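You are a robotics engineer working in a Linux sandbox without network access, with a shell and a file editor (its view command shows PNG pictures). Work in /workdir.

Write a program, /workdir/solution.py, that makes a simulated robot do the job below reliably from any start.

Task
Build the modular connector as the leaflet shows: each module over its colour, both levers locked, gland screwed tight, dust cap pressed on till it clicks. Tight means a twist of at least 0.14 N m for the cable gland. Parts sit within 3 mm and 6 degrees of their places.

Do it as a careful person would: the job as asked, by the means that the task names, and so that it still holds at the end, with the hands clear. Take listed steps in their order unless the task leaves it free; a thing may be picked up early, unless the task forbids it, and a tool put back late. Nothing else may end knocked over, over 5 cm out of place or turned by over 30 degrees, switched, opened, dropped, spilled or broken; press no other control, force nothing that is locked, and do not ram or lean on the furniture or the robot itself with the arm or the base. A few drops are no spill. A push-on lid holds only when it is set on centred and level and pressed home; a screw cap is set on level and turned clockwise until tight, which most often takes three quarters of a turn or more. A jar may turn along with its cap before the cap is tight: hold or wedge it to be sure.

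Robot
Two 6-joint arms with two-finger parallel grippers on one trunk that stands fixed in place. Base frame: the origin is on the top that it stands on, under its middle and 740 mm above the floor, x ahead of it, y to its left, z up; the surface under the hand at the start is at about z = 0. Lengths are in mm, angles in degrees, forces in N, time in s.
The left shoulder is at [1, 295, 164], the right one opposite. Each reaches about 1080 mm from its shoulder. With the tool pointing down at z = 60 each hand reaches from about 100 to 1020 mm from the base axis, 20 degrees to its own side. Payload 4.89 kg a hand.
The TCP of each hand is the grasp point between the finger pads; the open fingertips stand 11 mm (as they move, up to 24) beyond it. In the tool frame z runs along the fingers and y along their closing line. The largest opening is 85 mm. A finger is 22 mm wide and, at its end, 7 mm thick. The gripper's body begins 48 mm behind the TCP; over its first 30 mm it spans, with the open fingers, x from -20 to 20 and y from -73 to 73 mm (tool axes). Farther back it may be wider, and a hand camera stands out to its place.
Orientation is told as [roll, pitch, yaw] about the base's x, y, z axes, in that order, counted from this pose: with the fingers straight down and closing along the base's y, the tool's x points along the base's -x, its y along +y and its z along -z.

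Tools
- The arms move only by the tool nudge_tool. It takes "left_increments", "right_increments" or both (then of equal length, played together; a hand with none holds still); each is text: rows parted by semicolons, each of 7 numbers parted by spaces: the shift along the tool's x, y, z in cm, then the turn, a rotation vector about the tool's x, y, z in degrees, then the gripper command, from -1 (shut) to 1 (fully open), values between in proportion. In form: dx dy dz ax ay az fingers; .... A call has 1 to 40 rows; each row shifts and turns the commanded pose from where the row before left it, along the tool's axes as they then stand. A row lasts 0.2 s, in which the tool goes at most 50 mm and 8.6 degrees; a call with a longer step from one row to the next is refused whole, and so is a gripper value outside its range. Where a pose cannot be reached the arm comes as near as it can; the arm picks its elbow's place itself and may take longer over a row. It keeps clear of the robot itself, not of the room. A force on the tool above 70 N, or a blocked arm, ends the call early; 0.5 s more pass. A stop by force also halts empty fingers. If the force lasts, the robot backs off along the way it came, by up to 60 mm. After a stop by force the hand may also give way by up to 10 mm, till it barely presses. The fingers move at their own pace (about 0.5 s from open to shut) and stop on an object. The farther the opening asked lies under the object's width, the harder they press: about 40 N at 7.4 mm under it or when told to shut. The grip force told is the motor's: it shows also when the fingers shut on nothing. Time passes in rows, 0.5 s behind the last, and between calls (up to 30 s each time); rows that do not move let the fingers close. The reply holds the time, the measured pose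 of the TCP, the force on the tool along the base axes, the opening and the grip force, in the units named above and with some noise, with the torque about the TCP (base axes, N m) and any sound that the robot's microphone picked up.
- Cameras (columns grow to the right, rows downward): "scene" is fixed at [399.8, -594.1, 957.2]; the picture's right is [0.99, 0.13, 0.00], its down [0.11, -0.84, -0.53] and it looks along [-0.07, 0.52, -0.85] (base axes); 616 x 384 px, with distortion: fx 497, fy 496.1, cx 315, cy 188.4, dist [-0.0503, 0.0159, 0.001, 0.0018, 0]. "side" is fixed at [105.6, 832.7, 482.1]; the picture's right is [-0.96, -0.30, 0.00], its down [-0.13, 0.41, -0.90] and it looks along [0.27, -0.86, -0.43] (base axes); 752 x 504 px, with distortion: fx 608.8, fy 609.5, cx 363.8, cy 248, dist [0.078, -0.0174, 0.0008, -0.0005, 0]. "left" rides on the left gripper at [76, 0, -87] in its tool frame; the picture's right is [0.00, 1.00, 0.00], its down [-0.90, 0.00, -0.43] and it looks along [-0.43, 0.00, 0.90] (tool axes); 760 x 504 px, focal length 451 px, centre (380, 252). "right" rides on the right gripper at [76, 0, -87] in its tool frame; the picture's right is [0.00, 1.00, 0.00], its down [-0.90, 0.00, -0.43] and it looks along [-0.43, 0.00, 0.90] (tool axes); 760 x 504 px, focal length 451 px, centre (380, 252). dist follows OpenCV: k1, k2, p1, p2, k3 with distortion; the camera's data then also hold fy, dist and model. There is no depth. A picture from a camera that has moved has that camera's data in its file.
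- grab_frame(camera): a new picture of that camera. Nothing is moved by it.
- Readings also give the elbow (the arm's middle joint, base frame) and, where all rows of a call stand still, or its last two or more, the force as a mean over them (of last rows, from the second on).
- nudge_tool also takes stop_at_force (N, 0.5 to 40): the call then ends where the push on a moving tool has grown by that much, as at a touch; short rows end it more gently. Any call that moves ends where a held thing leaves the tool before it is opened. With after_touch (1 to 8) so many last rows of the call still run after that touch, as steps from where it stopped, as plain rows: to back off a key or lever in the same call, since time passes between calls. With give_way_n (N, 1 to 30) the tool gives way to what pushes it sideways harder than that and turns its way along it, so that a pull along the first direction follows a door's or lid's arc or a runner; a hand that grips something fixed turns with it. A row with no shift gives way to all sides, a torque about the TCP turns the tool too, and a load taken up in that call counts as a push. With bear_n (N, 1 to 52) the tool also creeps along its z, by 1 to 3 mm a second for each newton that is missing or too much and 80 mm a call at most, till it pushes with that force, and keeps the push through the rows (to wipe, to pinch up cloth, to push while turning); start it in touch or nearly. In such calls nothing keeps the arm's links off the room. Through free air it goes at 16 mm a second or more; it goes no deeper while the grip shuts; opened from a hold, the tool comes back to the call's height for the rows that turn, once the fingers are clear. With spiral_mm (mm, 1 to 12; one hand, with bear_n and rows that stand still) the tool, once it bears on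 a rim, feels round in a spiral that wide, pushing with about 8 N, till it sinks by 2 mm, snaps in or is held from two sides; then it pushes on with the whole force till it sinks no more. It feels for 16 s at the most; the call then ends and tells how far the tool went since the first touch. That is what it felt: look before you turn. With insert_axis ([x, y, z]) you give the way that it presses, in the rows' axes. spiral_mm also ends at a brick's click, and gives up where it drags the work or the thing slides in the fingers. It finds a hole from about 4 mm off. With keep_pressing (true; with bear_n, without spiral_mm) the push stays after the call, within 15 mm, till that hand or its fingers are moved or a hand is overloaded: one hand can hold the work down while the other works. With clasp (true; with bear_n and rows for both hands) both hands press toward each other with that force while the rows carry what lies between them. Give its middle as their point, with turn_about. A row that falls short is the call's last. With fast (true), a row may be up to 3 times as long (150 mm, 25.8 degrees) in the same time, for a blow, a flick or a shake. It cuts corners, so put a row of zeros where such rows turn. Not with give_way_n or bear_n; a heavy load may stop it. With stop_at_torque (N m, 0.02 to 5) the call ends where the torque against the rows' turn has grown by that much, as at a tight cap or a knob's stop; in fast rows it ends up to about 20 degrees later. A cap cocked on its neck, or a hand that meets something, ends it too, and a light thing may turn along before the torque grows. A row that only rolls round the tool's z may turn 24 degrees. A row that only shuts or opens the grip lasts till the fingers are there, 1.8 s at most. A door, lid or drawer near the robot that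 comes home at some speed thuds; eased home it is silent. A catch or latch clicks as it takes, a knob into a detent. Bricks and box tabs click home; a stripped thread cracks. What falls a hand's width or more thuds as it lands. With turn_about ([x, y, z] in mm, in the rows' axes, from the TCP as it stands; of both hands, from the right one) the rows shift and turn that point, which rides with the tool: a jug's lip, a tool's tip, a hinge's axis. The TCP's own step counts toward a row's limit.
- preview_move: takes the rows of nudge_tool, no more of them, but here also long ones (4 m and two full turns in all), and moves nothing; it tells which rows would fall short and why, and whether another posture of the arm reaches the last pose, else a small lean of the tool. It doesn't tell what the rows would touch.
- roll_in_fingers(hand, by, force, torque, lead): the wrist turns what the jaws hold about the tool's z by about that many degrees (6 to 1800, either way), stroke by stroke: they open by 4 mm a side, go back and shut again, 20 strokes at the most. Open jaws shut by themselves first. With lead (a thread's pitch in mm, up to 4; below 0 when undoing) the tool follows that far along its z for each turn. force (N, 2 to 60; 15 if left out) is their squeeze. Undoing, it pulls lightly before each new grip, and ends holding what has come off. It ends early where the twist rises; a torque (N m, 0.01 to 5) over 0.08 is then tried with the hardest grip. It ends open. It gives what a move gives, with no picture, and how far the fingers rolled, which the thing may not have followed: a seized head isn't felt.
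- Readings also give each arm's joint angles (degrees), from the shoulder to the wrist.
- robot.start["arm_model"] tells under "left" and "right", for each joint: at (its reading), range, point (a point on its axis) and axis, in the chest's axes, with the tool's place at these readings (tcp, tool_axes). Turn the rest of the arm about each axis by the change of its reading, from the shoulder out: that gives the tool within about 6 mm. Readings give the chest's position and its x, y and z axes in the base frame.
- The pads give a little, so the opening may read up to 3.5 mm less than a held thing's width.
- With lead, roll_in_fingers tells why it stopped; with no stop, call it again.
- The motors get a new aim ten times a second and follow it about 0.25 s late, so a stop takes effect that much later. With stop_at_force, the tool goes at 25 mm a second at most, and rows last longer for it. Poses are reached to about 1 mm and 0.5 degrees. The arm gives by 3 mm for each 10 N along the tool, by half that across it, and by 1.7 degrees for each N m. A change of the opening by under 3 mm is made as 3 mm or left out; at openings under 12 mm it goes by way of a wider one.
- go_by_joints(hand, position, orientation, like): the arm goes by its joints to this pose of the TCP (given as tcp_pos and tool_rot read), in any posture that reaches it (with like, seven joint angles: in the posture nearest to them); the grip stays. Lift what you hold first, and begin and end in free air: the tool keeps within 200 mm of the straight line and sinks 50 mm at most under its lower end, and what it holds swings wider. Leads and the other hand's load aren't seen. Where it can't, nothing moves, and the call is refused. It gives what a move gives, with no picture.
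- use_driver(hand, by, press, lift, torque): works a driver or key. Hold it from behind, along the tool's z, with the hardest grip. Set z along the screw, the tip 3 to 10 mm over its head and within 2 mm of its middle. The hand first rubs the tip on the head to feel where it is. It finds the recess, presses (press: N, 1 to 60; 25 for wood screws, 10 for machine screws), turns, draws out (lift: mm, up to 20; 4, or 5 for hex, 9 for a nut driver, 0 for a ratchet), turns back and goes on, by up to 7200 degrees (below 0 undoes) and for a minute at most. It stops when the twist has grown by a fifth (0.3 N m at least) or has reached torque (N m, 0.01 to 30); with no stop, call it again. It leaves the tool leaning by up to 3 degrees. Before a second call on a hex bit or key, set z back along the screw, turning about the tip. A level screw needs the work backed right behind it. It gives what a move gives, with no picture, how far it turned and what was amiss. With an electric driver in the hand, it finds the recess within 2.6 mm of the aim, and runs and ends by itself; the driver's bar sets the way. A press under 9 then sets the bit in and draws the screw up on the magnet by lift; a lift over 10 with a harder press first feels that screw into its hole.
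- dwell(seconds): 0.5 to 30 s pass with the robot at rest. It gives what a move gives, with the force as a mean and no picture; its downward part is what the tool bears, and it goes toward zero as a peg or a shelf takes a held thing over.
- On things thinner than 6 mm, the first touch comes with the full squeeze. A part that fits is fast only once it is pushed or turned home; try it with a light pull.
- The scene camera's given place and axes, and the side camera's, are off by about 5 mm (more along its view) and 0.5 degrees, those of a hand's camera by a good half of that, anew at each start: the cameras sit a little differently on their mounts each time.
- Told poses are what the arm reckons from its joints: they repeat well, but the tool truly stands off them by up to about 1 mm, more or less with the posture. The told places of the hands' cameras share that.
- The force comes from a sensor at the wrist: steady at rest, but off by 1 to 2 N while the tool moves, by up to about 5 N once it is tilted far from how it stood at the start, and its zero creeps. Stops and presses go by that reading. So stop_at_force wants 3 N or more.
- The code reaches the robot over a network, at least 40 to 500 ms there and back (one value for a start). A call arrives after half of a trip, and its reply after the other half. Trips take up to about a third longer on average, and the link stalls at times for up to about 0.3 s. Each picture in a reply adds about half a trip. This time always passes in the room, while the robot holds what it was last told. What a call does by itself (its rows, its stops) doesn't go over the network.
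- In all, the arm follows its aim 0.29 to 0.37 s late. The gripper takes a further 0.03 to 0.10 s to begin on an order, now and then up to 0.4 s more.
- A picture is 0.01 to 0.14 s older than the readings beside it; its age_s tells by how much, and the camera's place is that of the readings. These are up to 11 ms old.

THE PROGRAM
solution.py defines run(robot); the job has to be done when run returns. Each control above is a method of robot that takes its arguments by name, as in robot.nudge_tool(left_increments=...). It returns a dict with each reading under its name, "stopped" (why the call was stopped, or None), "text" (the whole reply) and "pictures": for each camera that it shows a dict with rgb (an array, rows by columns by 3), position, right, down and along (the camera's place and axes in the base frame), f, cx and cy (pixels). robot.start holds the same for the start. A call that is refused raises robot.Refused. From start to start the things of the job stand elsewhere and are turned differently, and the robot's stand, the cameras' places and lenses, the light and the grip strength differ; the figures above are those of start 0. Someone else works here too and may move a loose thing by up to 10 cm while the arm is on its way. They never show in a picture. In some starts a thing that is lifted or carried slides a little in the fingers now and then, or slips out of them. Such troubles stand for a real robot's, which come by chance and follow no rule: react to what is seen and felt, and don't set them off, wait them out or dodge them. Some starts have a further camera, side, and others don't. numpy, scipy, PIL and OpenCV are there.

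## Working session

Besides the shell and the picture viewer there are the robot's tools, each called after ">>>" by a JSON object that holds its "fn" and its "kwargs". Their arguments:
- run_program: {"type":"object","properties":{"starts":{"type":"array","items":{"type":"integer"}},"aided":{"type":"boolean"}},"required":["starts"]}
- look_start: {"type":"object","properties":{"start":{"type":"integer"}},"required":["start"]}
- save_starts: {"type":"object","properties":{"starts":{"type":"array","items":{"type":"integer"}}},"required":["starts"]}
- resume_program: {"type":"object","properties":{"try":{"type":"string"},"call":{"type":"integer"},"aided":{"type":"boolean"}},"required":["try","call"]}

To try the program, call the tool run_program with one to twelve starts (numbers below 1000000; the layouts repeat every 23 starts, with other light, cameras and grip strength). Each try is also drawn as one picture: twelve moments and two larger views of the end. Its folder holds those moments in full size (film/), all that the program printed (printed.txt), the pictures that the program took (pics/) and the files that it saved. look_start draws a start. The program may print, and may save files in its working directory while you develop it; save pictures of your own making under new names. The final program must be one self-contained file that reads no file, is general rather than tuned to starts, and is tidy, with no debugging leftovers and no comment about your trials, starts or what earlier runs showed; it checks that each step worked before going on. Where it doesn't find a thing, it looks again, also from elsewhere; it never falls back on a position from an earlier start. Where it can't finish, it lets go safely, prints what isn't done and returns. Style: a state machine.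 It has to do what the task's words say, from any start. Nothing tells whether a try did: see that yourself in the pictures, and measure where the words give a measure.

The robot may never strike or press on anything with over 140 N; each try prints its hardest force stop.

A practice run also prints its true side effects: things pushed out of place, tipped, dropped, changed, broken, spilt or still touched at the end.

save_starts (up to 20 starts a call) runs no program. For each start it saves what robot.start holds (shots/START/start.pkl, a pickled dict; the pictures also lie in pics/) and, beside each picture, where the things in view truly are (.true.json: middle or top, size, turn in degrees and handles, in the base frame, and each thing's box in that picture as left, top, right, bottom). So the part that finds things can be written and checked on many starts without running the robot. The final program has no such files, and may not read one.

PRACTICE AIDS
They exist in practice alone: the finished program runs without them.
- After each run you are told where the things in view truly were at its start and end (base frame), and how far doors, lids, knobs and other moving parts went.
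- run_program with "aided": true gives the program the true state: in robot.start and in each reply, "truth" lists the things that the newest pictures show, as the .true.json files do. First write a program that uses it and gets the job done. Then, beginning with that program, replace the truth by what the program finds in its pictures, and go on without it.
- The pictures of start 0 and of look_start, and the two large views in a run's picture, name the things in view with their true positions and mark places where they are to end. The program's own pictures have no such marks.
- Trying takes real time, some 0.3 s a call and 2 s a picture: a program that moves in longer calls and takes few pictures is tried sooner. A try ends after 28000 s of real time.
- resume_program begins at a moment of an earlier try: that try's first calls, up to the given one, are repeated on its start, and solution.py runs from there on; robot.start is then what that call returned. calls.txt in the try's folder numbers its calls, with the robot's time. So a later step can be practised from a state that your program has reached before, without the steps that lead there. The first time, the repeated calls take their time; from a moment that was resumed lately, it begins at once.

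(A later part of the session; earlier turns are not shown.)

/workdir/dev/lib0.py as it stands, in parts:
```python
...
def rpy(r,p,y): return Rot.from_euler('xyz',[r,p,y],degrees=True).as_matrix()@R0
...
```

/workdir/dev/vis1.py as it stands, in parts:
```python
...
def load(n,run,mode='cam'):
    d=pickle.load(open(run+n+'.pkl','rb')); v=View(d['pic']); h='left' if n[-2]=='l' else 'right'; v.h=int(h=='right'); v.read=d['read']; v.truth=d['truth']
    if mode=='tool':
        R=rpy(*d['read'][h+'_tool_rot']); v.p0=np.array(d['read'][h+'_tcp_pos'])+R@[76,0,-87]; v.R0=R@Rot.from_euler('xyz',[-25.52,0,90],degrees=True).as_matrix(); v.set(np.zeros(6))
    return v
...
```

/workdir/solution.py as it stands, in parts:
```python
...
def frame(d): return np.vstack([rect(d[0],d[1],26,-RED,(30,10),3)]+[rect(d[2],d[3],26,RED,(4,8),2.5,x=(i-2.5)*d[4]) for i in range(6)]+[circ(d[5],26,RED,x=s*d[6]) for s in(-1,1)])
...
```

```bash
cd /workdir && ls runs | tail -3 && python3 - <<'E'
import pickle,json,glob,numpy as np,sys
sys.path.insert(0,'dev')
from lib0 import rpy
from scipy.spatial.transform import Rotation as Rot
np.set_printoptions(precision=1,suppress=True,linewidth=200)
for s in range(23):
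    d=pickle.load(open(f'shots/{s}/start.pkl','rb')); o=[]
    for h in('left','right'):
        p=d['pictures'][h]; R=rpy(*d[h+'_tool_rot']); C=np.c_[p['right'],p['down'],p['along']]
        o.append(f"{p['rgb'].shape[:2]} f{p['f']} c{p['cx']},{p['cy']} {R.T@(np.array(p['position'])-d[h+'_tcp_pos'])} {Rot.from_matrix(R.T@C).as_euler('xyz',degrees=True)} {'dist' in p}")
    T={}
    for f in glob.glob(f'shots/{s}/pics/*.true.json'):
        j=json.load(open(f)); j=j if isinstance(j,list) else j.get('things',j)
        for t in j: T[t['name']]=t
    print(s,*o,d['chest position'],T['base housing'].get('foot_top_z'),[k for k in T if not any(w in k for w in('module','guide','gasket','hood','gland','cap','lever','base'))])
print(d['arm_model']); print(d['pictures']['left'].keys()); print(T['leaflet'],T['power module'])
E
cat tmp/tab.py
```

```text
019_start0
020_start0
021_start0
0 (504, 760) f450.9 c380.0,252.0 [ 75.9   1.5 -86.4] [-25.5  -0.   90.1] False (504, 760) f450.9 c380.0,252.0 [ 75.5   0.6 -86.9] [-25.5  -0.   90. ] False [-0.1, 0.1, 163.8] [0.0, 34.0] ['leaflet', 'parts carton']
1 (504, 760) f450.9 c380.0,252.0 [ 76.   -0.8 -86.1] [-25.6   0.   89.9] False (504, 760) f450.9 c380.0,252.0 [ 76.6  -0.8 -86.9] [-25.5   0.1  89.9] False [0.1, -0.0, 164.0] [0.0, 34.0] ['leaflet', 'parts carton']
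2 (504, 760) f450.9 c380.0,252.0 [ 76.6  -0.7 -86.3] [-25.5  -0.   90.1] False (504, 760) f450.9 c380.0,252.0 [ 76.9  -0.2 -86.9] [-25.4   0.   90.1] False [0.3, -0.1, 164.1] [0.0, 34.0] ['leaflet', 'parts carton']
3 (504, 760) f450.9 c380.0,252.0 [ 77.4   0.2 -86.2] [-25.4  -0.   90.1] False (504, 760) f450.9 c380.0,252.0 [ 76.5   0.3 -87. ] [-25.5  -0.   90.1] False [0.1, -0.1, 164.0] [0.0, 34.0] ['leaflet', 'parts carton']
4 (504, 760) f450.9 c380.0,252.0 [ 76.4  -0.8 -86.6] [-25.5  -0.   90. ] False (504, 760) f450.9 c380.0,252.0 [ 76.7  -0.3 -87.1] [-25.5   0.   90.1] False [0.2, -0.0, 164.2] [0.0, 34.0] ['parts carton', 'leaflet']
5 (504, 760) f450.9 c380.0,252.0 [ 76.7  -1.2 -86.1] [-25.5   0.   90. ] False (504, 760) f450.9 c380.0,252.0 [ 77.1  -0.7 -86.9] [-25.5   0.1  90. ] False [0.1, -0.1, 164.0] [0.0, 34.0] ['parts carton', 'leaflet']
6 (504, 760) f450.9 c380.0,252.0 [ 76.6  -1.3 -86.1] [-25.6   0.   90. ] False (504, 760) f450.9 c380.0,252.0 [ 77.6  -0.8 -86.9] [-25.6   0.   90. ] False [-0.1, 0.3, 164.0] [0.0, 34.0] ['leaflet', 'parts carton']
7 (504, 760) f450.9 c380.0,252.0 [ 76.7  -1.1 -85.9] [-25.5  -0.   90. ] False (504, 760) f450.9 c380.0,252.0 [ 77.5  -0.5 -87. ] [-25.6  -0.   90. ] False [0.0, -0.0, 164.0] [0.0, 34.0] ['leaflet']
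8 (504, 760) f450.9 c380.0,252.0 [ 77.2  -0.6 -86.1] [-25.5   0.1  89.9] False (504, 760) f450.9 c380.0,252.0 [ 77.   -0.3 -87. ] [-25.5   0.1  90. ] False [0.1, 0.0, 164.2] [0.0, 34.0] ['parts carton', 'leaflet']
9 (504, 760) f450.9 c380.0,252.0 [ 76.   -1.4 -86.3] [-25.5  -0.1  90. ] False (504, 760) f450.9 c380.0,252.0 [ 77.   -1.  -86.8] [-25.5  -0.1  90. ] False [-0.1, -0.1, 164.0] [0.0, 34.0] ['leaflet', 'parts carton']
10 (504, 760) f450.9 c380.0,252.0 [ 76.    0.9 -86. ] [-25.4   0.1  90. ] False (504, 760) f450.9 c380.0,252.0 [ 75.4   0.2 -86.8] [-25.4   0.1  90. ] False [-0.0, 0.1, 163.8] [0.0, 34.0] ['leaflet', 'parts carton']
11 (504, 760) f450.9 c380.0,252.0 [ 75.6  -0.9 -86.2] [-25.4   0.   90. ] False (504, 760) f450.9 c380.0,252.0 [ 76.5  -0.8 -87. ] [-25.5   0.   90. ] False [-0.1, 0.1, 163.9] [0.0, 34.0] ['leaflet', 'parts carton']
12 (504, 760) f450.9 c380.0,252.0 [ 77.1   0.7 -86.1] [-25.4  -0.   89.9] False (504, 760) f450.9 c380.0,252.0 [ 76.1   1.  -87.1] [-25.4  -0.1  90. ] False [-0.0, 0.1, 163.9] [0.0, 34.0] ['leaflet', 'parts carton']
13 (504, 760) f450.9 c380.0,252.0 [ 75.4  -0.8 -86.2] [-25.6  -0.1  90. ] False (504, 760) f450.9 c380.0,252.0 [ 76.1  -0.7 -87.2] [-25.5  -0.1  90. ] False [0.1, 0.0, 164.1] [0.0, 34.0] ['parts carton', 'leaflet']
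14 (504, 760) f450.9 c380.0,252.0 [ 76.1  -0.6 -86.3] [-25.4   0.1  90. ] False (504, 760) f450.9 c380.0,252.0 [ 76.5  -0.7 -86.9] [-25.5   0.1  90. ] False [0.0, 0.1, 163.7] [0.0, 34.0] ['leaflet', 'parts carton']
15 (504, 760) f450.9 c380.0,252.0 [ 75.6  -0.4 -86.3] [-25.5   0.1  90. ] False (504, 760) f450.9 c380.0,252.0 [ 76.1  -0.6 -86.9] [-25.5   0.   90. ] False [-0.1, 0.0, 163.9] [0.0, 34.0] ['parts carton']
16 (504, 760) f450.9 c380.0,252.0 [ 76.6  -1.  -86.3] [-25.4   0.   90.1] False (504, 760) f450.9 c380.0,252.0 [ 77.2  -0.6 -87.2] [-25.5   0.1  90. ] False [-0.0, -0.2, 163.9] [0.0, 34.0] ['leaflet', 'parts carton']
17 (504, 760) f450.9 c380.0,252.0 [ 76.9  -0.7 -86.4] [-25.5   0.   90.1] False (504, 760) f450.9 c380.0,252.0 [ 77.    0.  -86.9] [-25.5  -0.   90.1] False [0.2, -0.1, 164.0] [0.0, 34.0] ['leaflet', 'parts carton']
18 (504, 760) f450.9 c380.0,252.0 [ 75.2  -0.5 -85.9] [-25.5  -0.   89.9] False (504, 760) f450.9 c380.0,252.0 [ 75.7  -1.3 -87.2] [-25.4   0.   89.9] False [0.1, -0.0, 163.8] [0.0, 34.0] ['parts carton', 'leaflet']
19 (504, 760) f450.9 c380.0,252.0 [ 77.4   0.4 -85.9] [-25.4   0.   90. ] False (504, 760) f450.9 c380.0,252.0 [ 76.8   0.7 -87.1] [-25.4  -0.   90.1] False [-0.0, -0.0, 163.8] [0.0, 34.0] ['leaflet', 'parts carton']
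20 (504, 760) f450.9 c380.0,252.0 [ 76.    1.  -85.9] [-25.4   0.   90. ] False (504, 760) f450.9 c380.0,252.0 [ 75.8   0.5 -87. ] [-25.5  -0.   90. ] False [0.1, -0.1, 163.9] [0.0, 34.0] ['parts carton', 'leaflet']
21 (504, 760) f450.9 c380.0,252.0 [ 75.5   0.8 -85.9] [-25.5   0.   90. ] False (504, 760) f450.9 c380.0,252.0 [ 75.    0.2 -86.6] [-25.5   0.1  89.9] False [-0.2, -0.1, 163.9] [0.0, 34.0] ['leaflet', 'parts carton']
22 (504, 760) f450.9 c380.0,252.0 [ 75.5  -0.8 -86.3] [-25.6   0.1  90. ] False (504, 760) f450.9 c380.0,252.0 [ 76.   -0.7 -87. ] [-25.6   0.   90. ] False [-0.1, -0.1, 164.0] [0.0, 34.0] ['leaflet', 'parts carton']
{'left': {'at': [20.19, 11.12, 0.0, 79.33, 90.41, 89.93, 20.09], 'range': [[-170.0, 170.0], [-95.0, 112.0], [0.0, 0.0], [2.0, 164.0], [-66.0, 273.0], [-170.0, 170.0], [-175.0, 175.0]], 'point': [[60.0, 420.0, 0.0], [12.4, 290.5, 0.0], [12.4, 290.5, 0.0], [134.5, 385.2, 417.1], [502.4, 249.9, 414.0], [458.6, 130.7, 414.0], [552.3, 96.1, 313.9]], 'axis': [[0.0, 0.0, -1.0], [0.3451, 0.9386, 0.0], [0.0, 0.0, 0.0], [0.3451, 0.9386, 0.0], [-0.3451, -0.9386, 0.0], [0.9386, -0.3451, -0.0006], [0.001, 0.0009, 1.0]], 'slides': [False, False, False, False, False, False, False], 'tcp': [552.2, 95.9, 171.9], 'tool_axes': [[-1.0, 0.0017, 0.001], [0.0017, 1.0, -0.0009], [-0.001, -0.0009, -1.0]]}, 'right': {'at': [-3.36, 7.63, 0.0, 83.44, 91.08, 90.02, -3.35], 'range': [[-170.0, 170.0], [-95.0, 112.0], [0.0, 0.0], [2.0, 164.0], [-66.0, 273.0], [-170.0, 170.0], [-175.0, 175.0]], 'point': [[60.0, -420.0, 0.0], [68.1, -282.2, 0.0], [68.1, -282.2, 0.0], [116.8, -416.3, 421.3], [508.0, -439.3, 413.9], [515.5, -312.5, 413.9], [615.3, -318.4, 313.9]], 'axis': [[0.0, 0.0, 1.0], [0.0586, 0.9983, 0.0], [0.0, 0.0, 0.0], [0.0586, 0.9983, 0.0], [-0.0586, -0.9983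, 0.0], [-0.9983, 0.0586, 0.0], [0.0, -0.0003, -1.0]], 'slides': [False, False, False, False, False, False, False], 'tcp': [615.3, -318.4, 171.9], 'tool_axes': [[-1.0, 0.0002, 0.0], [0.0002, 1.0, -0.0003], [0.0, -0.0003, -1.0]]}}
dict_keys(['position', 'right', 'down', 'along', 'f', 'cx', 'cy', 'age_s', 'rgb'])
{'name': 'leaflet', 'centre': [655.0, -6.0, 133.0], 'size': [420.0, 193.0, 265.0], 'yaw': -111.0, 'tilt': 0, 'foot_top_z': [0.0, 265.0], 'box': [0, 57, 509, 504]} {'name': 'power module', 'centre': [321.0, -145.0, 18.0], 'size': [16.0, 38.0, 35.0], 'yaw': -64.0, 'tilt': 0, 'foot_top_z': [0.0, 35.0]}
import json,glob,pickle
import numpy as np
for s in range(23):
    T={}
    for f in glob.glob(f'shots/{s}/pics/*.true.json'):
        for t in json.load(open(f))['things']: T[t['name']]=t
    d=pickle.load(open(f'shots/{s}/start.pkl','rb'))
    print('==',s,list(d['pictures']),d['left_tcp_pos'],d['left_tool_rot'],d['right_tcp_pos'],d['right_tool_rot'], d['pictures']['scene']['position'], d['pictures']['scene']['rgb'].shape,d['pictures']['left']['rgb'].shape,d['pictures']['left']['f'])
    print('   '+'; '.join(f"{n} {t['centre']} {t['yaw']:.0f}".replace('.0','') for n,t in T.items()))
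```

```bash
cd /workdir && cat > tmp/lay.py <<'E'
import json,glob,pickle,numpy as np,cv2
def layout(s):
    T={}
    for f in glob.glob(f'/workdir/shots/{s}/pics/*.true.json'):
        for t in json.load(open(f))['things']: T[t['name']]=t
    return T
if __name__=='__main__':
    ims=[]; k=.27
    col={'power':(30,30,30),'pin m':(0,128,255),'air':(255,80,0),'signal':(255,255,255),'control':(0,255,255),'earth':(0,200,0),'dust':(0,0,255),'cable':(255,0,255)}
    for s in range(23):
        T=layout(s); im=np.full((int(720*k),int(1100*k),3),110,np.uint8); px=lambda p:(int((550-p[1])*k),int((720-p[0])*k))
        for y in(-420,420): cv2.circle(im,px((60,y)),int(245*k),(140,140,140),1); cv2.circle(im,px((60,y)),int(75*k),(60,60,60),-1)
        for n,t in T.items():
            if 'size' not in t: continue
            a=np.radians(t['yaw']); R=np.array([[np.cos(a),-np.sin(a)],[np.sin(a),np.cos(a)]]); P=np.array([[1,1],[1,-1],[-1,-1],[-1,1]])*np.array(t['size'][:2])/2@R.T+t['centre'][:2]
            c=next((v for q,v in col.items() if n.startswith(q)),None)
            (cv2.fillPoly(im,[np.array([px(p) for p in P])],c) if c else cv2.polylines(im,[np.array([px(p) for p in P])],True,(220,220,220)))
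        cv2.putText(im,str(s),(3,14),0,.5,(0,255,255)); ims.append(cv2.copyMakeBorder(im,1,1,1,1,0))
    while len(ims)%5: ims.append(ims[0]*0)
    cv2.imwrite('tmp/m.png',np.vstack([np.hstack(ims[i:i+5]) for i in range(0,len(ims),5)]))
E
python3 tmp/lay.py
```

```text
(no output)
```

View /workdir/tmp/m.png

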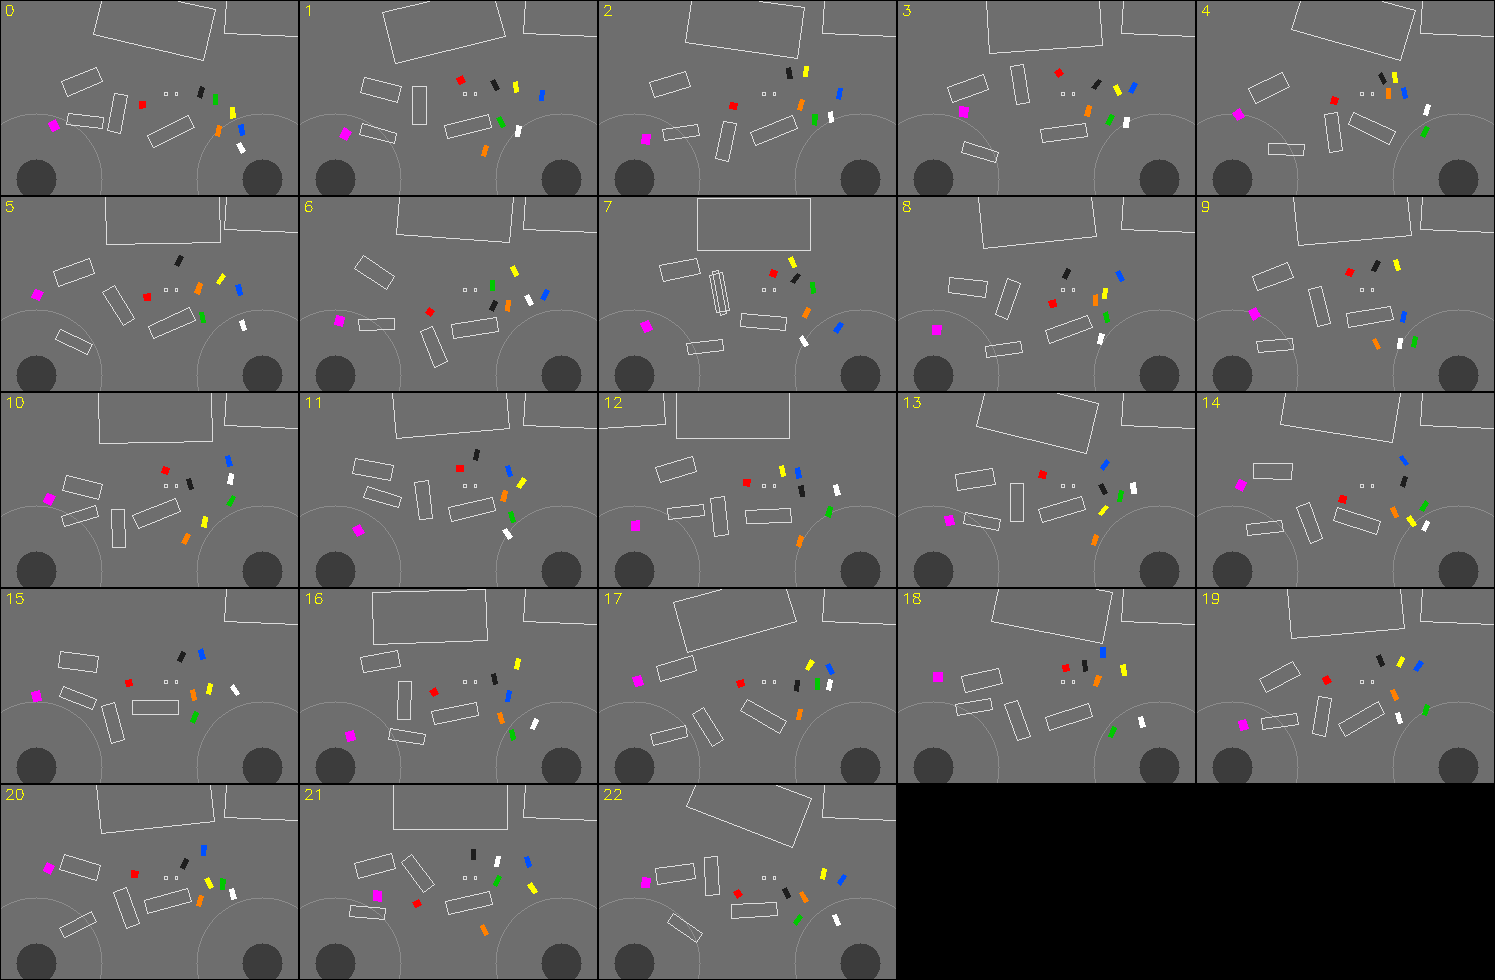

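```bash
cd /workdir && cat dev/e3.py | head -40; mkdir -p src && cat > src/a_geometry.py <<'E'
"""Builds the modular connector with two arms, guided by the hand cameras.

Lengths are in mm, angles in degrees, forces in N. A pose is a 4 x 4 matrix in the base frame.
A part's own frame lies in the middle of its foot, with z up.
"""
from dataclasses import dataclass
from itertools import product

import cv2
import numpy as np
from scipy.ndimage import gaussian_filter1d
from scipy.optimize import least_squares
from scipy.spatial.transform import Rotation

# ---------------------------------------------------------------- geometry

inv = np.linalg.inv
norm = np.linalg.norm
DOWN = np.diag([-1.0, 1.0, -1.0, 1.0])


def pose(x=0.0, y=0.0, z=0.0, rx=0.0, ry=0.0, rz=0.0):
    """A shift, and turns about the fixed x, y and z axes in that order."""
    matrix = np.eye(4)
    matrix[:3, :3] = Rotation.from_euler("xyz", [rx, ry, rz], degrees=True).as_matrix()
    matrix[:3, 3] = x, y, z
    return matrix


def carry(matrix, points):
    return np.asarray(points) @ matrix[:3, :3].T + matrix[:3, 3]


def wrap(angle, period=360.0):
    return (angle + period / 2) % period - period / 2


def yaw_of(matrix):
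    return np.degrees(np.arctan2(-matrix[0, 1], matrix[1, 1]))


def rotvec(matrix):
    return Rotation.from_matrix(matrix[:3, :3]).as_rotvec(degrees=True)


def at_height(matrix, z):
    return pose(z=z - matrix[2, 3]) @ matrix


def tool(x, y, z, yaw=0.0, lean=0.0):
    """Fingers down; a positive lean takes the wrist to the camera's side."""
    return pose(x, y, z, rz=yaw) @ DOWN @ pose(ry=-lean)


def fingertip(opening):
    """How far the fingertips stand beyond the TCP."""
    return float(np.interp(opening, [11, 17, 30, 43, 64, 85], [23.8, 24, 23.2, 21.7, 17.6, 10.4]))


E
cat > src/d_hand.py <<'E'
# ---------------------------------------------------------------- the arms

class Setback(Exception):
    """A step did not work out and has to be taken up anew."""


class Hand:
    """One arm with its gripper and camera. Moves are planned from the measured pose."""

    def __init__(self, robot, readings, name):
        self.robot, self.readings, self.name = robot, readings, name
        self.side = 1 if name == "left" else -1
        self.opening = 85.0
        self.mount = np.zeros(6)
        self.calibrated = False
        self.random = np.random.default_rng(0)

    def read(self, key):
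        return np.array(self.readings[f"{self.name}_{key}"], float)

    @property
    def pose(self):
        return pose(*self.read("tcp_pos"), *self.read("tool_rot")) @ DOWN

    @property
    def width(self):
        return float(self.read("gripper_width"))

    def look(self):
        picture = self.robot.grab_frame(camera=self.name)["pictures"][self.name]
        return View(picture, self.pose, self.mount, self.width)

    def wrist_yaw(self, target):
        """The tool's yaw, unwrapped to the turn that the last joint allows there, and that joint's angle."""
        x, y, _ = carry(target, [0, 0, -242])
        ahead, across = x - 60, 420 - self.side * y
        swing = np.degrees(np.arctan2(across, ahead) - np.arcsin(min(1, 133 / np.hypot(ahead, across))))
        joint = wrap(yaw_of(target) + self.side * swing)
        return joint - self.side * swing, joint

    def rows(self, way, step, turn, start=None):
        here = self.pose if start is None else start
        fingers = np.clip((self.opening - 42.7) / 42.5, -1, 1)
        rows = []
        for goal in way:
            spin = self.wrist_yaw(goal)[0] - self.wrist_yaw(here)[0]
            rest = rotvec(inv(pose(rz=spin) @ here) @ goal)
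            shift = goal[:3, 3] - here[:3, 3]
            count = int(np.ceil(max(norm(shift) / step, (abs(spin) + norm(rest)) / turn, 1)))
            first = here
            for share in np.arange(1, count + 1) / count:
                there = pose(rz=share * spin) @ first
                there[:3, :3] = there[:3, :3] @ Rotation.from_rotvec(share * rest, degrees=True).as_matrix()
                there[:3, 3] = first[:3, 3] + share * shift
                change = inv(here) @ there
                rows.append([*change[:3, 3] / 10, *rotvec(change), fingers])
                here = there
        return rows

    def as_text(self, rows):
        return {f"{self.name}_increments": ";".join(" ".join(f"{v:.4f}" for v in row) for row in rows)}

    def send(self, rows, **options):
        """Plays rows and returns the last reply; 'short' in it says that the arm could not follow."""
        for first in range(0, len(rows), 40):
            reply = self.robot.nudge_tool(**self.as_text(rows[first:first + 40]), **options)
            self.readings.update(reply)
            reply["short"] = any("out of reach" in key for key in reply)
            if reply["stopped"] or reply["short"]:
                break
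        return reply

    def go(self, *way, step=45, turn=8.4, start=None, **options):
        return self.send(self.rows(way, step, turn, start), **options)

    def reaches(self, *way):
        rows = self.rows(way, 120, 40)
        return len(rows) <= 40 and "every row is in reach" in self.robot.preview_move(**self.as_text(rows))["text"]

    def grip(self, opening):
        self.opening = opening
        return self.go(self.pose, self.pose)

    def route(self, goal, height, *then):
        """A way up, across at that height and down to the goal, from which the arm also reaches the further poses."""
        here = self.pose
        up, over = (at_height(end, max(height, end[2, 3])) for end in (here, goal))
        halfway = (self.wrist_yaw(here)[0] + self.wrist_yaw(goal)[0]) / 2
        hub = tool(350, (here[1, 3] + goal[1, 3]) / 3, height + 30, halfway)
        for way in ([up, over, goal], [up, hub, over, goal]):
            if self.reaches(*way, *then):
                return way
        return None

    def travel(self, goal, height):
        way = self.route(goal, height)
        if way is None:
            raise Setback(f"the {self.name} arm finds no way")
        reply = self.go(*way)
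        if reply["stopped"] or norm(self.pose[:3, 3] - goal[:3, 3]) > 15:
            raise Setback(f"the {self.name} arm was stopped on its way")

    def settle(self, goal, points, within=0.25):
        """Comes at the goal from changing sides till the given points of the tool stand right over their places."""
        command, misses = self.pose, []
        aim = goal
        for attempt in range(12):
            x, y = self.random.uniform(2, 3.5, 2) * self.random.choice([-1, 1], 2)
            rx, ry = self.random.normal(0, 0.5, 2)
            rz = self.random.uniform(1, 2) * self.random.choice([-1, 1])
            reply = self.go(aim @ pose(x, y, -3, rx, ry, rz), aim, start=command)
            if reply["stopped"] or reply["short"]:
                raise Setback(f"the {self.name} arm cannot settle")
            if norm((carry(self.pose, points) - carry(goal, points))[:, :2], axis=1).max() < within + 0.025 * attempt:
                break
            command = aim
            miss = inv(aim) @ self.pose
            misses.append([*miss[:3, 3], *rotvec(miss)])
            aim = goal @ inv(pose(*np.sum(misses, axis=0) / (len(misses) + 0.5)))

    def lower(self, depth, force=5, step=3):
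        """Straight down till that depth or a touch."""
        return self.go(pose(z=-depth) @ self.pose, step=step, stop_at_force=force)

    def lift(self, height, step=25):
        return self.go(pose(z=height) @ self.pose, step=step)

    def stand_by(self, height):
        """To the arm's own side of the bench."""
        waiting = tool(350, self.side * 230, 260, -self.side * 20)
        if self.pose[2, 3] > 500:
            self.go(tool(400, self.side * 200, 520, -self.side * 10), waiting)
        else:
            self.travel(waiting, height)

    def park(self):
        """High and drawn in, which frees the whole bench for the other arm."""
        self.go(tool(400, self.side * 200, 520, -self.side * 10), tool(227, self.side * 106, 620, -self.side * 40))


E
cat > dev/gather1.py <<'E'
import pickle
def log(*a): print(*a,file=open('log.txt','a'))
class View:
    def __init__(s,picture,tool,mount,width): s.d=dict(pic=picture,tool=tool,width=width)
def run(robot):
    rd=dict(robot.start); L,R=Hand(robot,rd,'left'),Hand(robot,rd,'right'); truth={}; out=[]
    def snap(H,tag):
        r=robot.grab_frame(camera=H.name); p=dict(r['pictures'][H.name]); p['png']=cv2.imencode('.png',p.pop('rgb'))[1]
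        for t in r['truth']: truth[t['name']]=t
        out.append(dict(tag=tag,hand=H.name,pic=p,tool=H.pose,width=H.width,truth=r['truth'])); pickle.dump(out,open('views.pkl','wb'))
    for H in(L,R):
        up=at_height(H.pose,400); r=H.go(up,tool(400,H.side*230,400)); log(H.name,r['stopped'],r['short'])
    L.park()
    for y in(-270,-90,90,270):
        R.travel(tool(345,y,235,0,-20),235); snap(R,f'survey{y}')
    log(sorted(truth))
    def visit(H,n,flips,zg,dx=0,leans=(0,)):
        t=truth.get(n)
        if t is None: log('MISSING',n); return
        P=pose(*t['centre'][:2],0,rz=t['yaw']); ok=[]
        for lean in leans:
            for f in flips:
                G=P@tool(dx,0,zg,f,lean); way=H.route(at_height(G,150),150,G)
                if way: ok.append((lean,f,len(way),G))
            if ok: break
        log(n,t['centre'],t['yaw'],H.name,[o[:3] for o in ok])
        if not ok: return
        G=ok[0][3]; H.travel(at_height(G,150),150); snap(H,n+'/high')
        H.go(pose(z=45)@G); snap(H,n+'/low')
    A=(0,20,35,-20,-35)
    visit(R,'cable gland',[90-truth['cable gland']['yaw']+a for a in(0,-45,45,-90)],45,0,A); visit(R,'module frame',(180,0),40,0,A); visit(R,'connector hood',(180,0),56,0,A)
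    visit(R,'profile gasket',(180,0),30,0,A); visit(R,'dust cap',(90,180),30,0,A); visit(R,'guide pin',(180,),50,0,A)
    t=truth['base housing']; B=pose(*t['centre'][:2],0,rz=t['yaw'])
    for i,(x,y,z,f,l) in enumerate(((-5,0,130,180,0),(0,-10,110,90,20),(0,0,200,90,0),(0,0,130,0,0),(0,0,130,-90,0),(0,80,150,180,0))):
        try: R.travel(B@tool(x,y,z,f,l),150); snap(R,f'cal{i}')
        except Setback as e: log('cal',i,e)
    R.stand_by(150); L.stand_by(150); R.park()
    for n in('power','pin','air','signal','control','earth'): visit(L,n+' module',(0,180),46,4,A)
E
cat src/a_geometry.py src/d_hand.py dev/gather1.py > solution.py
```

```text
def run(robot):
    x=X(robot); T=x.truth; D=rpy(0,0,0)
    p,R=x.pose('left')
    x.go('left',(p+[0,0,40],R),((350,50,370),R),((330,200,250),R))
    def at(h,c,yaw,z,name,off=(0,0),pitch=0):
        R=rpy(0,pitch,yaw); q=np.array([c[0],c[1],z])+R@[off[0],off[1],0]
        x.go(h,(q,R)); x.upd(x.r.dwell(seconds=0.5)); x.show(h,name); x.shot(h,name)
    c=T['module frame']['centre']
    for i,(yaw,z,off) in enumerate([(0,250,(0,0)),(0,160,(0,0)),(0,90,(0,0)),(0,65,(-10,0)),(70,90,(-10,0)),(70,180,(0,0)),(-70,180,(0,0)),(-70,90,(-10,0)),(0,120,(30,40))]):
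        at('left',c,yaw,z,f'F{i}_l0',off)
    c=T['base housing']['centre']
    x.go('left',((240,-80,250),D))
    for i,(yaw,z,off) in enumerate([(26,250,(0,0)),(26,160,(0,0)),(26,90,(-10,0)),(96,110,(-10,0)),(-44,110,(-10,0)),(-44,200,(0,0))]):
        at('left',c,yaw,z,f'B{i}_l0',off)
    x.go('left',((260,50,200),D))
    for n,z in (('dust cap',60),('profile gasket',110),('cable gland',100),('connector hood',130)):
        x.go('left',((*T[n]['centre'][:2],160),D))
        c=T[n]['centre']
        for i,(yaw,zz) in enumerate([(0,z),(-70,z),(0,z+70)]): at('left',c,yaw,zz,f'{n.split()[-1]}{i}_l0',(-10,0))
    x.go('left',((330,300,300),D))
    x.go('right',((300,-260,300),D))
    c=T['base housing']['centre']
    for i,(yaw,z,off) in enumerate([(26,250,(0,0)),(26,160,(0,0)),(26,90,(-10,0)),(96,110,(-10,0)),(-44,110,(-10,0)),(-44,200,(0,0))]):
        at('right',c,yaw,z,f'B{i}_r0',off)
    h='right'
    x.go(h,((400,-400,200),D),((400,-420,60),D)); x.show(h,'arrive')
    for i in range(3): x.send(h,[[0,0,0,0,0,0,1]]); x.show(h,'zero')
    for i in range(5): x.send(h,[[0.02,0,0,0,0,0,1]]); x.show(h,'x.2')
    for i in range(5): x.send(h,[[0,0.03,0,0,0,0.1,1]]); x.show(h,'y.3')
    for i in range(5): x.send(h,[[0,-0.03,0,0,0,-0.1,1]]); x.show(h,'y-.3')
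    for g in (1,0.5,0,-0.3,-0.6,-0.75,-1):
        x.go(h,((400,-420,34),D,g)); x.send(h,[[0,0,0,0,0,0,g]]*3); x.show(h,f'g{g}'); x.shot(h,f'fing{g}_r0')
        x.go(h,((400,-420,4),D),step=1.5,stop_at_force=4); x.show(h,'touch')
        x.send(h,[[0,0,0,0,0,0,g]]*2); x.show(h,'still')
    log(x.last['text'])
    x.go(h,((400,-420,200),D))
```

>>> {"fn": "run_program", "kwargs": {"starts": [0,16,3], "aided": true}}

```text
start 0: the program ran to its end; ended at 108 s after 135 calls; force stops 0; side effects: none; picture: runs/022_start0/film.png
truly, at the start (base frame, mm): base housing middle [238.0, -80.0, 17.0], turned -64.0 degrees; module frame middle [275.0, 238.0, 13.0], turned -96.0 degrees; guide pin middle [375.0, -60.0, 29.0], turned -90.0 degrees; guide bush middle [375.0, -100.0, 25.0], turned -90.0 degrees; power module middle [381.0, -190.0, 18.0], turned -110.0 degrees; pin module middle [240.0, -255.0, 18.0], turned -104.0 degrees; air module middle [242.0, -341.0, 18.0], turned -83.0 degrees; signal module middle [177.0, -339.0, 18.0], turned -58.0 degrees; control module middle [306.0, -308.0, 18.0], turned -86.0 degrees; earth module middle [355.0, -244.0, 18.0], turned -89.0 degrees; profile gasket middle [304.0, 118.0, 11.0], turned -10.0 degrees; connector hood middle [421.0, 249.0, 29.0], turned -68.0 degrees; cable gland middle [258.0, 354.0, 23.0], turned -65.0 degrees; dust cap middle [336.0, 26.0, 7.0], turned -87.0 degrees; leaflet middle [641.0, -18.0, 133.0], turned -103.0 degrees; parts carton middle [695.0, -420.0, 75.0], turned -92.0 degrees
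truly, at the end (base frame, mm): base housing middle [238.0, -80.0, 17.0], turned -64.0 degrees; module frame middle [275.0, 238.0, 13.0], turned -96.0 degrees; guide pin middle [375.0, -60.0, 29.0], turned -90.0 degrees; guide bush middle [375.0, -100.0, 25.0], turned -90.0 degrees; power module middle [381.0, -190.0, 18.0], turned -110.0 degrees; pin module middle [240.0, -255.0, 18.0], turned -104.0 degrees; air module middle [242.0, -341.0, 18.0], turned -83.0 degrees; signal module middle [177.0, -339.0, 18.0], turned -58.0 degrees; control module middle [306.0, -308.0, 18.0], turned -86.0 degrees; earth module middle [355.0, -244.0, 18.0], turned -89.0 degrees; profile gasket middle [304.0, 118.0, 11.0], turned -10.0 degrees; connector hood middle [421.0, 249.0, 29.0], turned -68.0 degrees; cable gland middle [258.0, 354.0, 23.0], turned -65.0 degrees; dust cap middle [336.0, 26.0, 7.0], turned -87.0 degrees; right locking lever middle [276.0, -156.0, 16.0], turned to -0.0 degrees (shut 0.0, open 52.0); left locking lever middle [200.0, -3.0, 16.0], turned to -0.0 degrees (shut 0.0, open 52.0)
truly, parts that move: right locking lever turns from 0 (shut) to 52 (open) degrees: -0 at the start, -0 to -0 on the way, -0 at the end; left locking lever turns from 0 (shut) to 52 (open) degrees: -0 at the start, -0 to -0 on the way, -0 at the end

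start 16: the program ran to its end; ended at 147 s after 133 calls; force stops 0; side effects: none; picture: runs/022_start16/film.png
truly, at the start (base frame, mm): base housing middle [259.0, -25.0, 17.0], turned -79.0 degrees; module frame middle [173.0, 153.0, 13.0], turned -99.0 degrees; guide pin middle [375.0, -60.0, 29.0], turned -90.0 degrees; guide bush middle [375.0, -100.0, 25.0], turned -90.0 degrees; power module middle [386.0, -170.0, 18.0], turned -79.0 degrees; pin module middle [242.0, -194.0, 18.0], turned -75.0 degrees; air module middle [322.0, -222.0, 18.0], turned -102.0 degrees; signal module middle [219.0, -317.0, 18.0], turned -113.0 degrees; control module middle [441.0, -255.0, 18.0], turned -102.0 degrees; earth module middle [181.0, -237.0, 18.0], turned -76.0 degrees; profile gasket middle [306.0, 163.0, 11.0], turned -1.0 degrees; connector hood middle [451.0, 252.0, 29.0], turned -80.0 degrees; cable gland middle [176.0, 362.0, 23.0], turned -77.0 degrees; dust cap middle [337.0, 53.0, 7.0], turned -58.0 degrees; leaflet middle [619.0, 70.0, 133.0], turned -88.0 degrees; parts carton middle [695.0, -420.0, 75.0], turned -92.0 degrees
truly, at the end (base frame, mm): base housing middle [259.0, -25.0, 17.0], turned -79.0 degrees; module frame middle [173.0, 153.0, 13.0], turned -99.0 degrees; guide pin middle [375.0, -60.0, 29.0], turned -90.0 degrees; guide bush middle [375.0, -100.0, 25.0], turned -90.0 degrees; power module middle [386.0, -170.0, 18.0], turned -79.0 degrees; pin module middle [242.0, -194.0, 18.0], turned -75.0 degrees; air module middle [322.0, -222.0, 18.0], turned -102.0 degrees; signal module middle [219.0, -317.0, 18.0], turned -113.0 degrees; control module middle [441.0, -255.0, 18.0], turned -102.0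 degrees; earth module middle [181.0, -237.0, 18.0], turned -76.0 degrees; profile gasket middle [306.0, 163.0, 11.0], turned -1.0 degrees; connector hood middle [451.0, 252.0, 29.0], turned -80.0 degrees; cable gland middle [176.0, 362.0, 23.0], turned -77.0 degrees; dust cap middle [337.0, 53.0, 7.0], turned -58.0 degrees; right locking lever middle [276.0, -109.0, 16.0], turned to -0.0 degrees (shut 0.0, open 52.0); left locking lever middle [243.0, 58.0, 16.0], turned to -0.0 degrees (shut 0.0, open 52.0)
truly, parts that move: right locking lever turns from 0 (shut) to 52 (open) degrees: -0 at the start, -0 to -0 on the way, -0 at the end; left locking lever turns from 0 (shut) to 52 (open) degrees: -0 at the start, -0 to -0 on the way, -0 at the end

start 3: the program ran to its end; ended at 141 s after 123 calls; force stops 0; side effects: none; picture: runs/022_start3/film.png
truly, at the start (base frame, mm): base housing middle [231.0, -64.0, 17.0], turned -82.0 degrees; module frame middle [159.0, 246.0, 13.0], turned -107.0 degrees; guide pin middle [375.0, -60.0, 29.0], turned -90.0 degrees; guide bush middle [375.0, -100.0, 25.0], turned -90.0 degrees; power module middle [411.0, -186.0, 18.0], turned -128.0 degrees; pin module middle [312.0, -154.0, 18.0], turned -102.0 degrees; air module middle [399.0, -320.0, 18.0], turned -117.0 degrees; signal module middle [270.0, -296.0, 18.0], turned -96.0 degrees; control module middle [391.0, -263.0, 18.0], turned -64.0 degrees; earth module middle [279.0, -235.0, 18.0], turned -118.0 degrees; profile gasket middle [410.0, 99.0, 11.0], turned 9.0 degrees; connector hood middle [397.0, 291.0, 29.0], turned -70.0 degrees; cable gland middle [309.0, 307.0, 23.0], turned -95.0 degrees; dust cap middle [453.0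, -46.0, 7.0], turned -53.0 degrees; leaflet middle [636.0, 7.0, 133.0], turned -86.0 degrees; parts carton middle [695.0, -420.0, 75.0], turned -92.0 degrees
truly, at the end (base frame, mm): base housing middle [231.0, -64.0, 17.0], turned -82.0 degrees; module frame middle [159.0, 246.0, 13.0], turned -107.0 degrees; guide pin middle [375.0, -60.0, 29.0], turned -90.0 degrees; guide bush middle [375.0, -100.0, 25.0], turned -90.0 degrees; power module middle [411.0, -186.0, 18.0], turned -128.0 degrees; pin module middle [312.0, -154.0, 18.0], turned -102.0 degrees; air module middle [399.0, -320.0, 18.0], turned -117.0 degrees; signal module middle [270.0, -296.0, 18.0], turned -96.0 degrees; control module middle [391.0, -263.0, 18.0], turned -64.0 degrees; earth module middle [279.0, -235.0, 18.0], turned -118.0 degrees; profile gasket middle [410.0, 99.0, 11.0], turned 9.0 degrees; connector hood middle [397.0, 291.0, 29.0], turned -70.0 degrees; cable gland middle [309.0, 307.0, 23.0], turned -95.0 degrees; dust cap middle [453.0, -46.0, 7.0], turned -53.0 degrees; right locking lever middle [243.0, -149.0, 16.0], turned to -0.0 degrees (shut 0.0, open 52.0); left locking lever middle [219.0, 20.0, 16.0], turned to -0.0 degrees (shut 0.0, open 52.0)
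truly, parts that move: right locking lever turns from 0 (shut) to 52 (open) degrees: -0 at the start, -0 to -0 on the way, -0 at the end; left locking lever turns from 0 (shut) to 52 (open) degrees: -0 at the start, -0 to -0 on the way, -0 at the end
```

```bash
cd /workdir; for d in runs/02[2-4]*; do echo $d; cat $d/log.txt | cut -c1-200; tail -5 $d/printed.txt; done
```

```text
runs/022_start0
left None False
right None False
['air module', 'base housing', 'cable gland', 'connector hood', 'control module', 'dust cap', 'earth module', 'gasket rest', 'guide bush', 'guide pin', 'left locking lever', 'module frame', 'pin modul
cable gland [258.0, 354.0, 23.0] -65.0 right [(0, 155.0, 3), (0, 110.0, 3), (0, 200.0, 3), (0, 65.0, 3)]
module frame [275.0, 238.0, 13.0] -96.0 right [(0, 180, 3), (0, 0, 3)]
connector hood [421.0, 249.0, 29.0] -68.0 right [(0, 180, 3), (0, 0, 3)]
profile gasket [304.0, 118.0, 11.0] -10.0 right [(0, 180, 3), (0, 0, 3)]
dust cap [336.0, 26.0, 7.0] -87.0 right [(0, 90, 3), (0, 180, 3)]
guide pin [375.0, -60.0, 29.0] -90.0 right [(0, 180, 3)]
power module [381.0, -190.0, 18.0] -110.0 left [(0, 0, 3), (0, 180, 3)]
pin module [240.0, -255.0, 18.0] -104.0 left [(0, 0, 3), (0, 180, 3)]
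air module [242.0, -341.0, 18.0] -83.0 left [(0, 0, 3), (0, 180, 3)]
signal module [177.0, -339.0, 18.0] -58.0 left []
control module [306.0, -308.0, 18.0] -86.0 left [(0, 0, 3), (0, 180, 3)]
earth module [355.0, -244.0, 18.0] -89.0 left [(0, 0, 3), (0, 180, 3)]
runs/022_start16
left None False
right None False
['air module', 'base housing', 'cable gland', 'connector hood', 'control module', 'dust cap', 'earth module', 'gasket rest', 'guide bush', 'guide pin', 'left locking lever', 'module frame', 'pin modul
cable gland [176.0, 362.0, 23.0] -77.0 right [(20, 212.0, 3)]
module frame [173.0, 153.0, 13.0] -99.0 right [(0, 180, 3), (0, 0, 3)]
connector hood [451.0, 252.0, 29.0] -80.0 right [(0, 180, 3), (0, 0, 3)]
profile gasket [306.0, 163.0, 11.0] -1.0 right [(0, 180, 3), (0, 0, 3)]
dust cap [337.0, 53.0, 7.0] -58.0 right [(0, 90, 3), (0, 180, 3)]
guide pin [375.0, -60.0, 29.0] -90.0 right [(0, 180, 3)]
power module [386.0, -170.0, 18.0] -79.0 left [(0, 0, 3), (0, 180, 3)]
pin module [242.0, -194.0, 18.0] -75.0 left [(0, 0, 3), (0, 180, 3)]
air module [322.0, -222.0, 18.0] -102.0 left [(0, 0, 3), (0, 180, 3)]
signal module [219.0, -317.0, 18.0] -113.0 left [(0, 0, 3), (0, 180, 3)]
control module [441.0, -255.0, 18.0] -102.0 left [(0, 0, 3), (0, 180, 3)]
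earth module [181.0, -237.0, 18.0] -76.0 left [(0, 0, 3), (0, 180, 3)]
runs/022_start3
left None False
right None False
['air module', 'base housing', 'cable gland', 'connector hood', 'control module', 'dust cap', 'earth module', 'gasket rest', 'guide bush', 'guide pin', 'left locking lever', 'module frame', 'pin modul
cable gland [309.0, 307.0, 23.0] -95.0 right [(0, 185.0, 3), (0, 140.0, 3), (0, 230.0, 3), (0, 95.0, 3)]
module frame [159.0, 246.0, 13.0] -107.0 right [(0, 180, 3)]
connector hood [397.0, 291.0, 29.0] -70.0 right [(0, 180, 3), (0, 0, 3)]
profile gasket [410.0, 99.0, 11.0] 9.0 right [(0, 180, 3), (0, 0, 3)]
dust cap [453.0, -46.0, 7.0] -53.0 right [(0, 90, 3), (0, 180, 3)]
guide pin [375.0, -60.0, 29.0] -90.0 right [(0, 180, 3)]
power module [411.0, -186.0, 18.0] -128.0 left [(0, 0, 3), (0, 180, 3)]
pin module [312.0, -154.0, 18.0] -102.0 left [(0, 0, 3), (0, 180, 3)]
air module [399.0, -320.0, 18.0] -117.0 left [(0, 0, 3), (0, 180, 3)]
signal module [270.0, -296.0, 18.0] -96.0 left [(0, 0, 3), (0, 180, 3)]
control module [391.0, -263.0, 18.0] -64.0 left [(0, 0, 3), (0, 180, 3)]
earth module [279.0, -235.0, 18.0] -118.0 left [(0, 0, 3), (0, 180, 3)]
```

```bash
cd /workdir && cat > tmp/views.py <<'E'
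import pickle,cv2,numpy as np,sys,glob
def load(d):
    V=pickle.load(open(d+'/views.pkl','rb'))
    for v in V: v['pic']['rgb']=cv2.imdecode(v['pic']['png'],1)
    return V
def tile(ims,cols,out='tmp/m.png',size=None):
    if size: ims=[cv2.resize(i,size,interpolation=cv2.INTER_AREA) for i in ims]
    ims=list(ims)
    while len(ims)%cols: ims.append(ims[0]*0)
    cv2.imwrite(out,np.vstack([np.hstack(ims[i:i+cols]) for i in range(0,len(ims),cols)]))
if __name__=='__main__':
    ims=[]; pats=sys.argv[3].split(',')
    for d in sys.argv[4:]:
        for i,v in enumerate(load(d)):
            if any(p in v['tag'] or p==f'#{i}' for p in pats):
                im=v['pic']['rgb'][...,::-1].copy(); cv2.putText(im,f"{d.split('/')[-1]} #{i} {v['tag']}",(4,24),0,.8,(0,255,255),2); ims.append(im)
    w=int(sys.argv[2]); tile(ims,int(sys.argv[1]),size=(w,w*504//760))
E
python3 tmp/views.py 4 380 survey runs/022_start0 runs/022_start16 runs/022_start3
```

```text
(no output)
```

View /workdir/tmp/m.png

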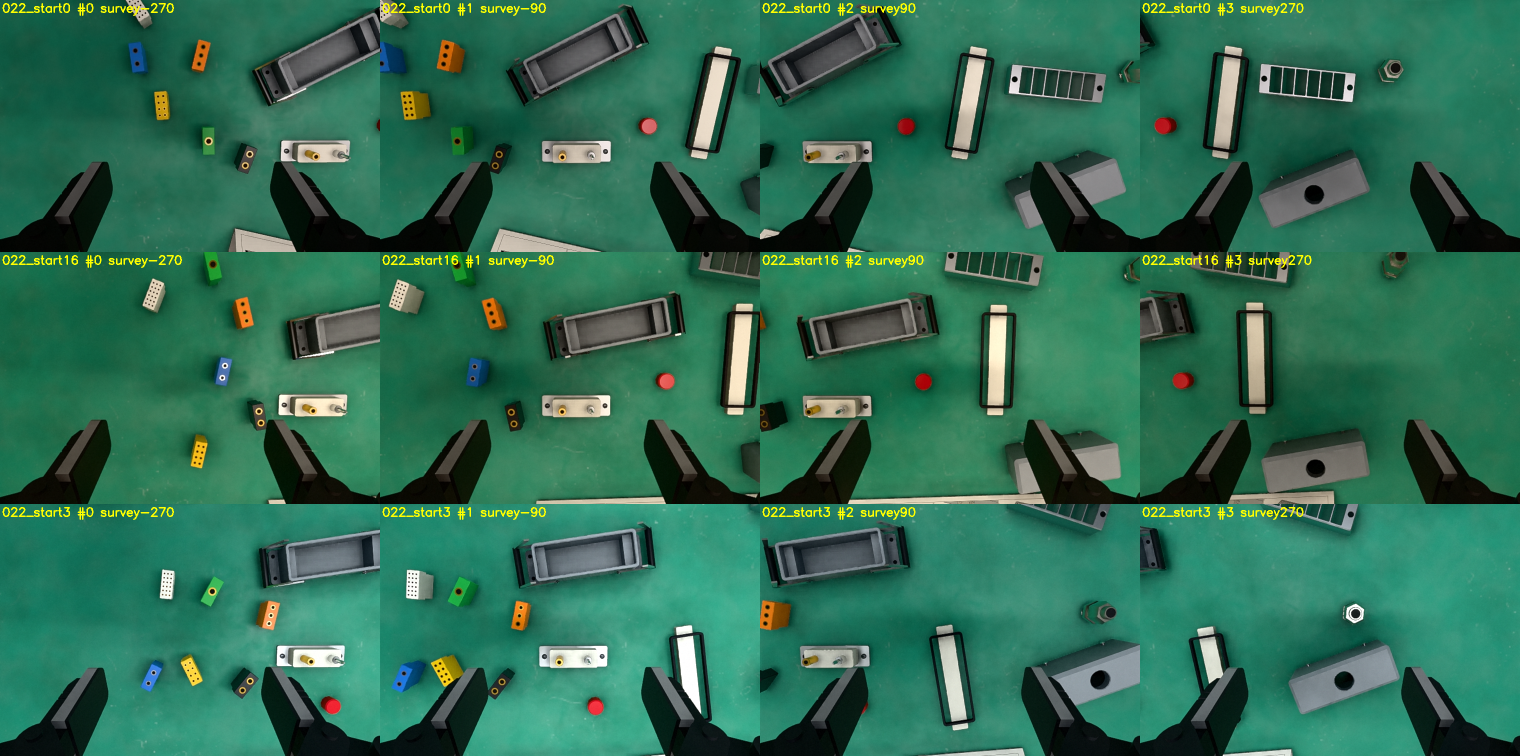

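```bash
cd /workdir && python3 - <<'E'
s=open('dev/gather1.py').read()
s=s.replace("""    for y in(-270,-90,90,270):
        R.travel(tool(345,y,235,0,-20),235); snap(R,f'survey{y}')""","""    for x,y in((420,-250),(290,-250),(290,0),(420,0),(420,250),(290,250)):
        R.travel(tool(x,y,270,0,-20),235); snap(R,f'survey{y}')""")
s=s.replace("if way: ok.append((lean,f,len(way),G))","if way: ok.append((lean,f,len(way),G)); break")
open('dev/gather1.py','w').write(s)
E
cat src/a_geometry.py src/d_hand.py dev/gather1.py > solution.py
```

```text
(no output)
```

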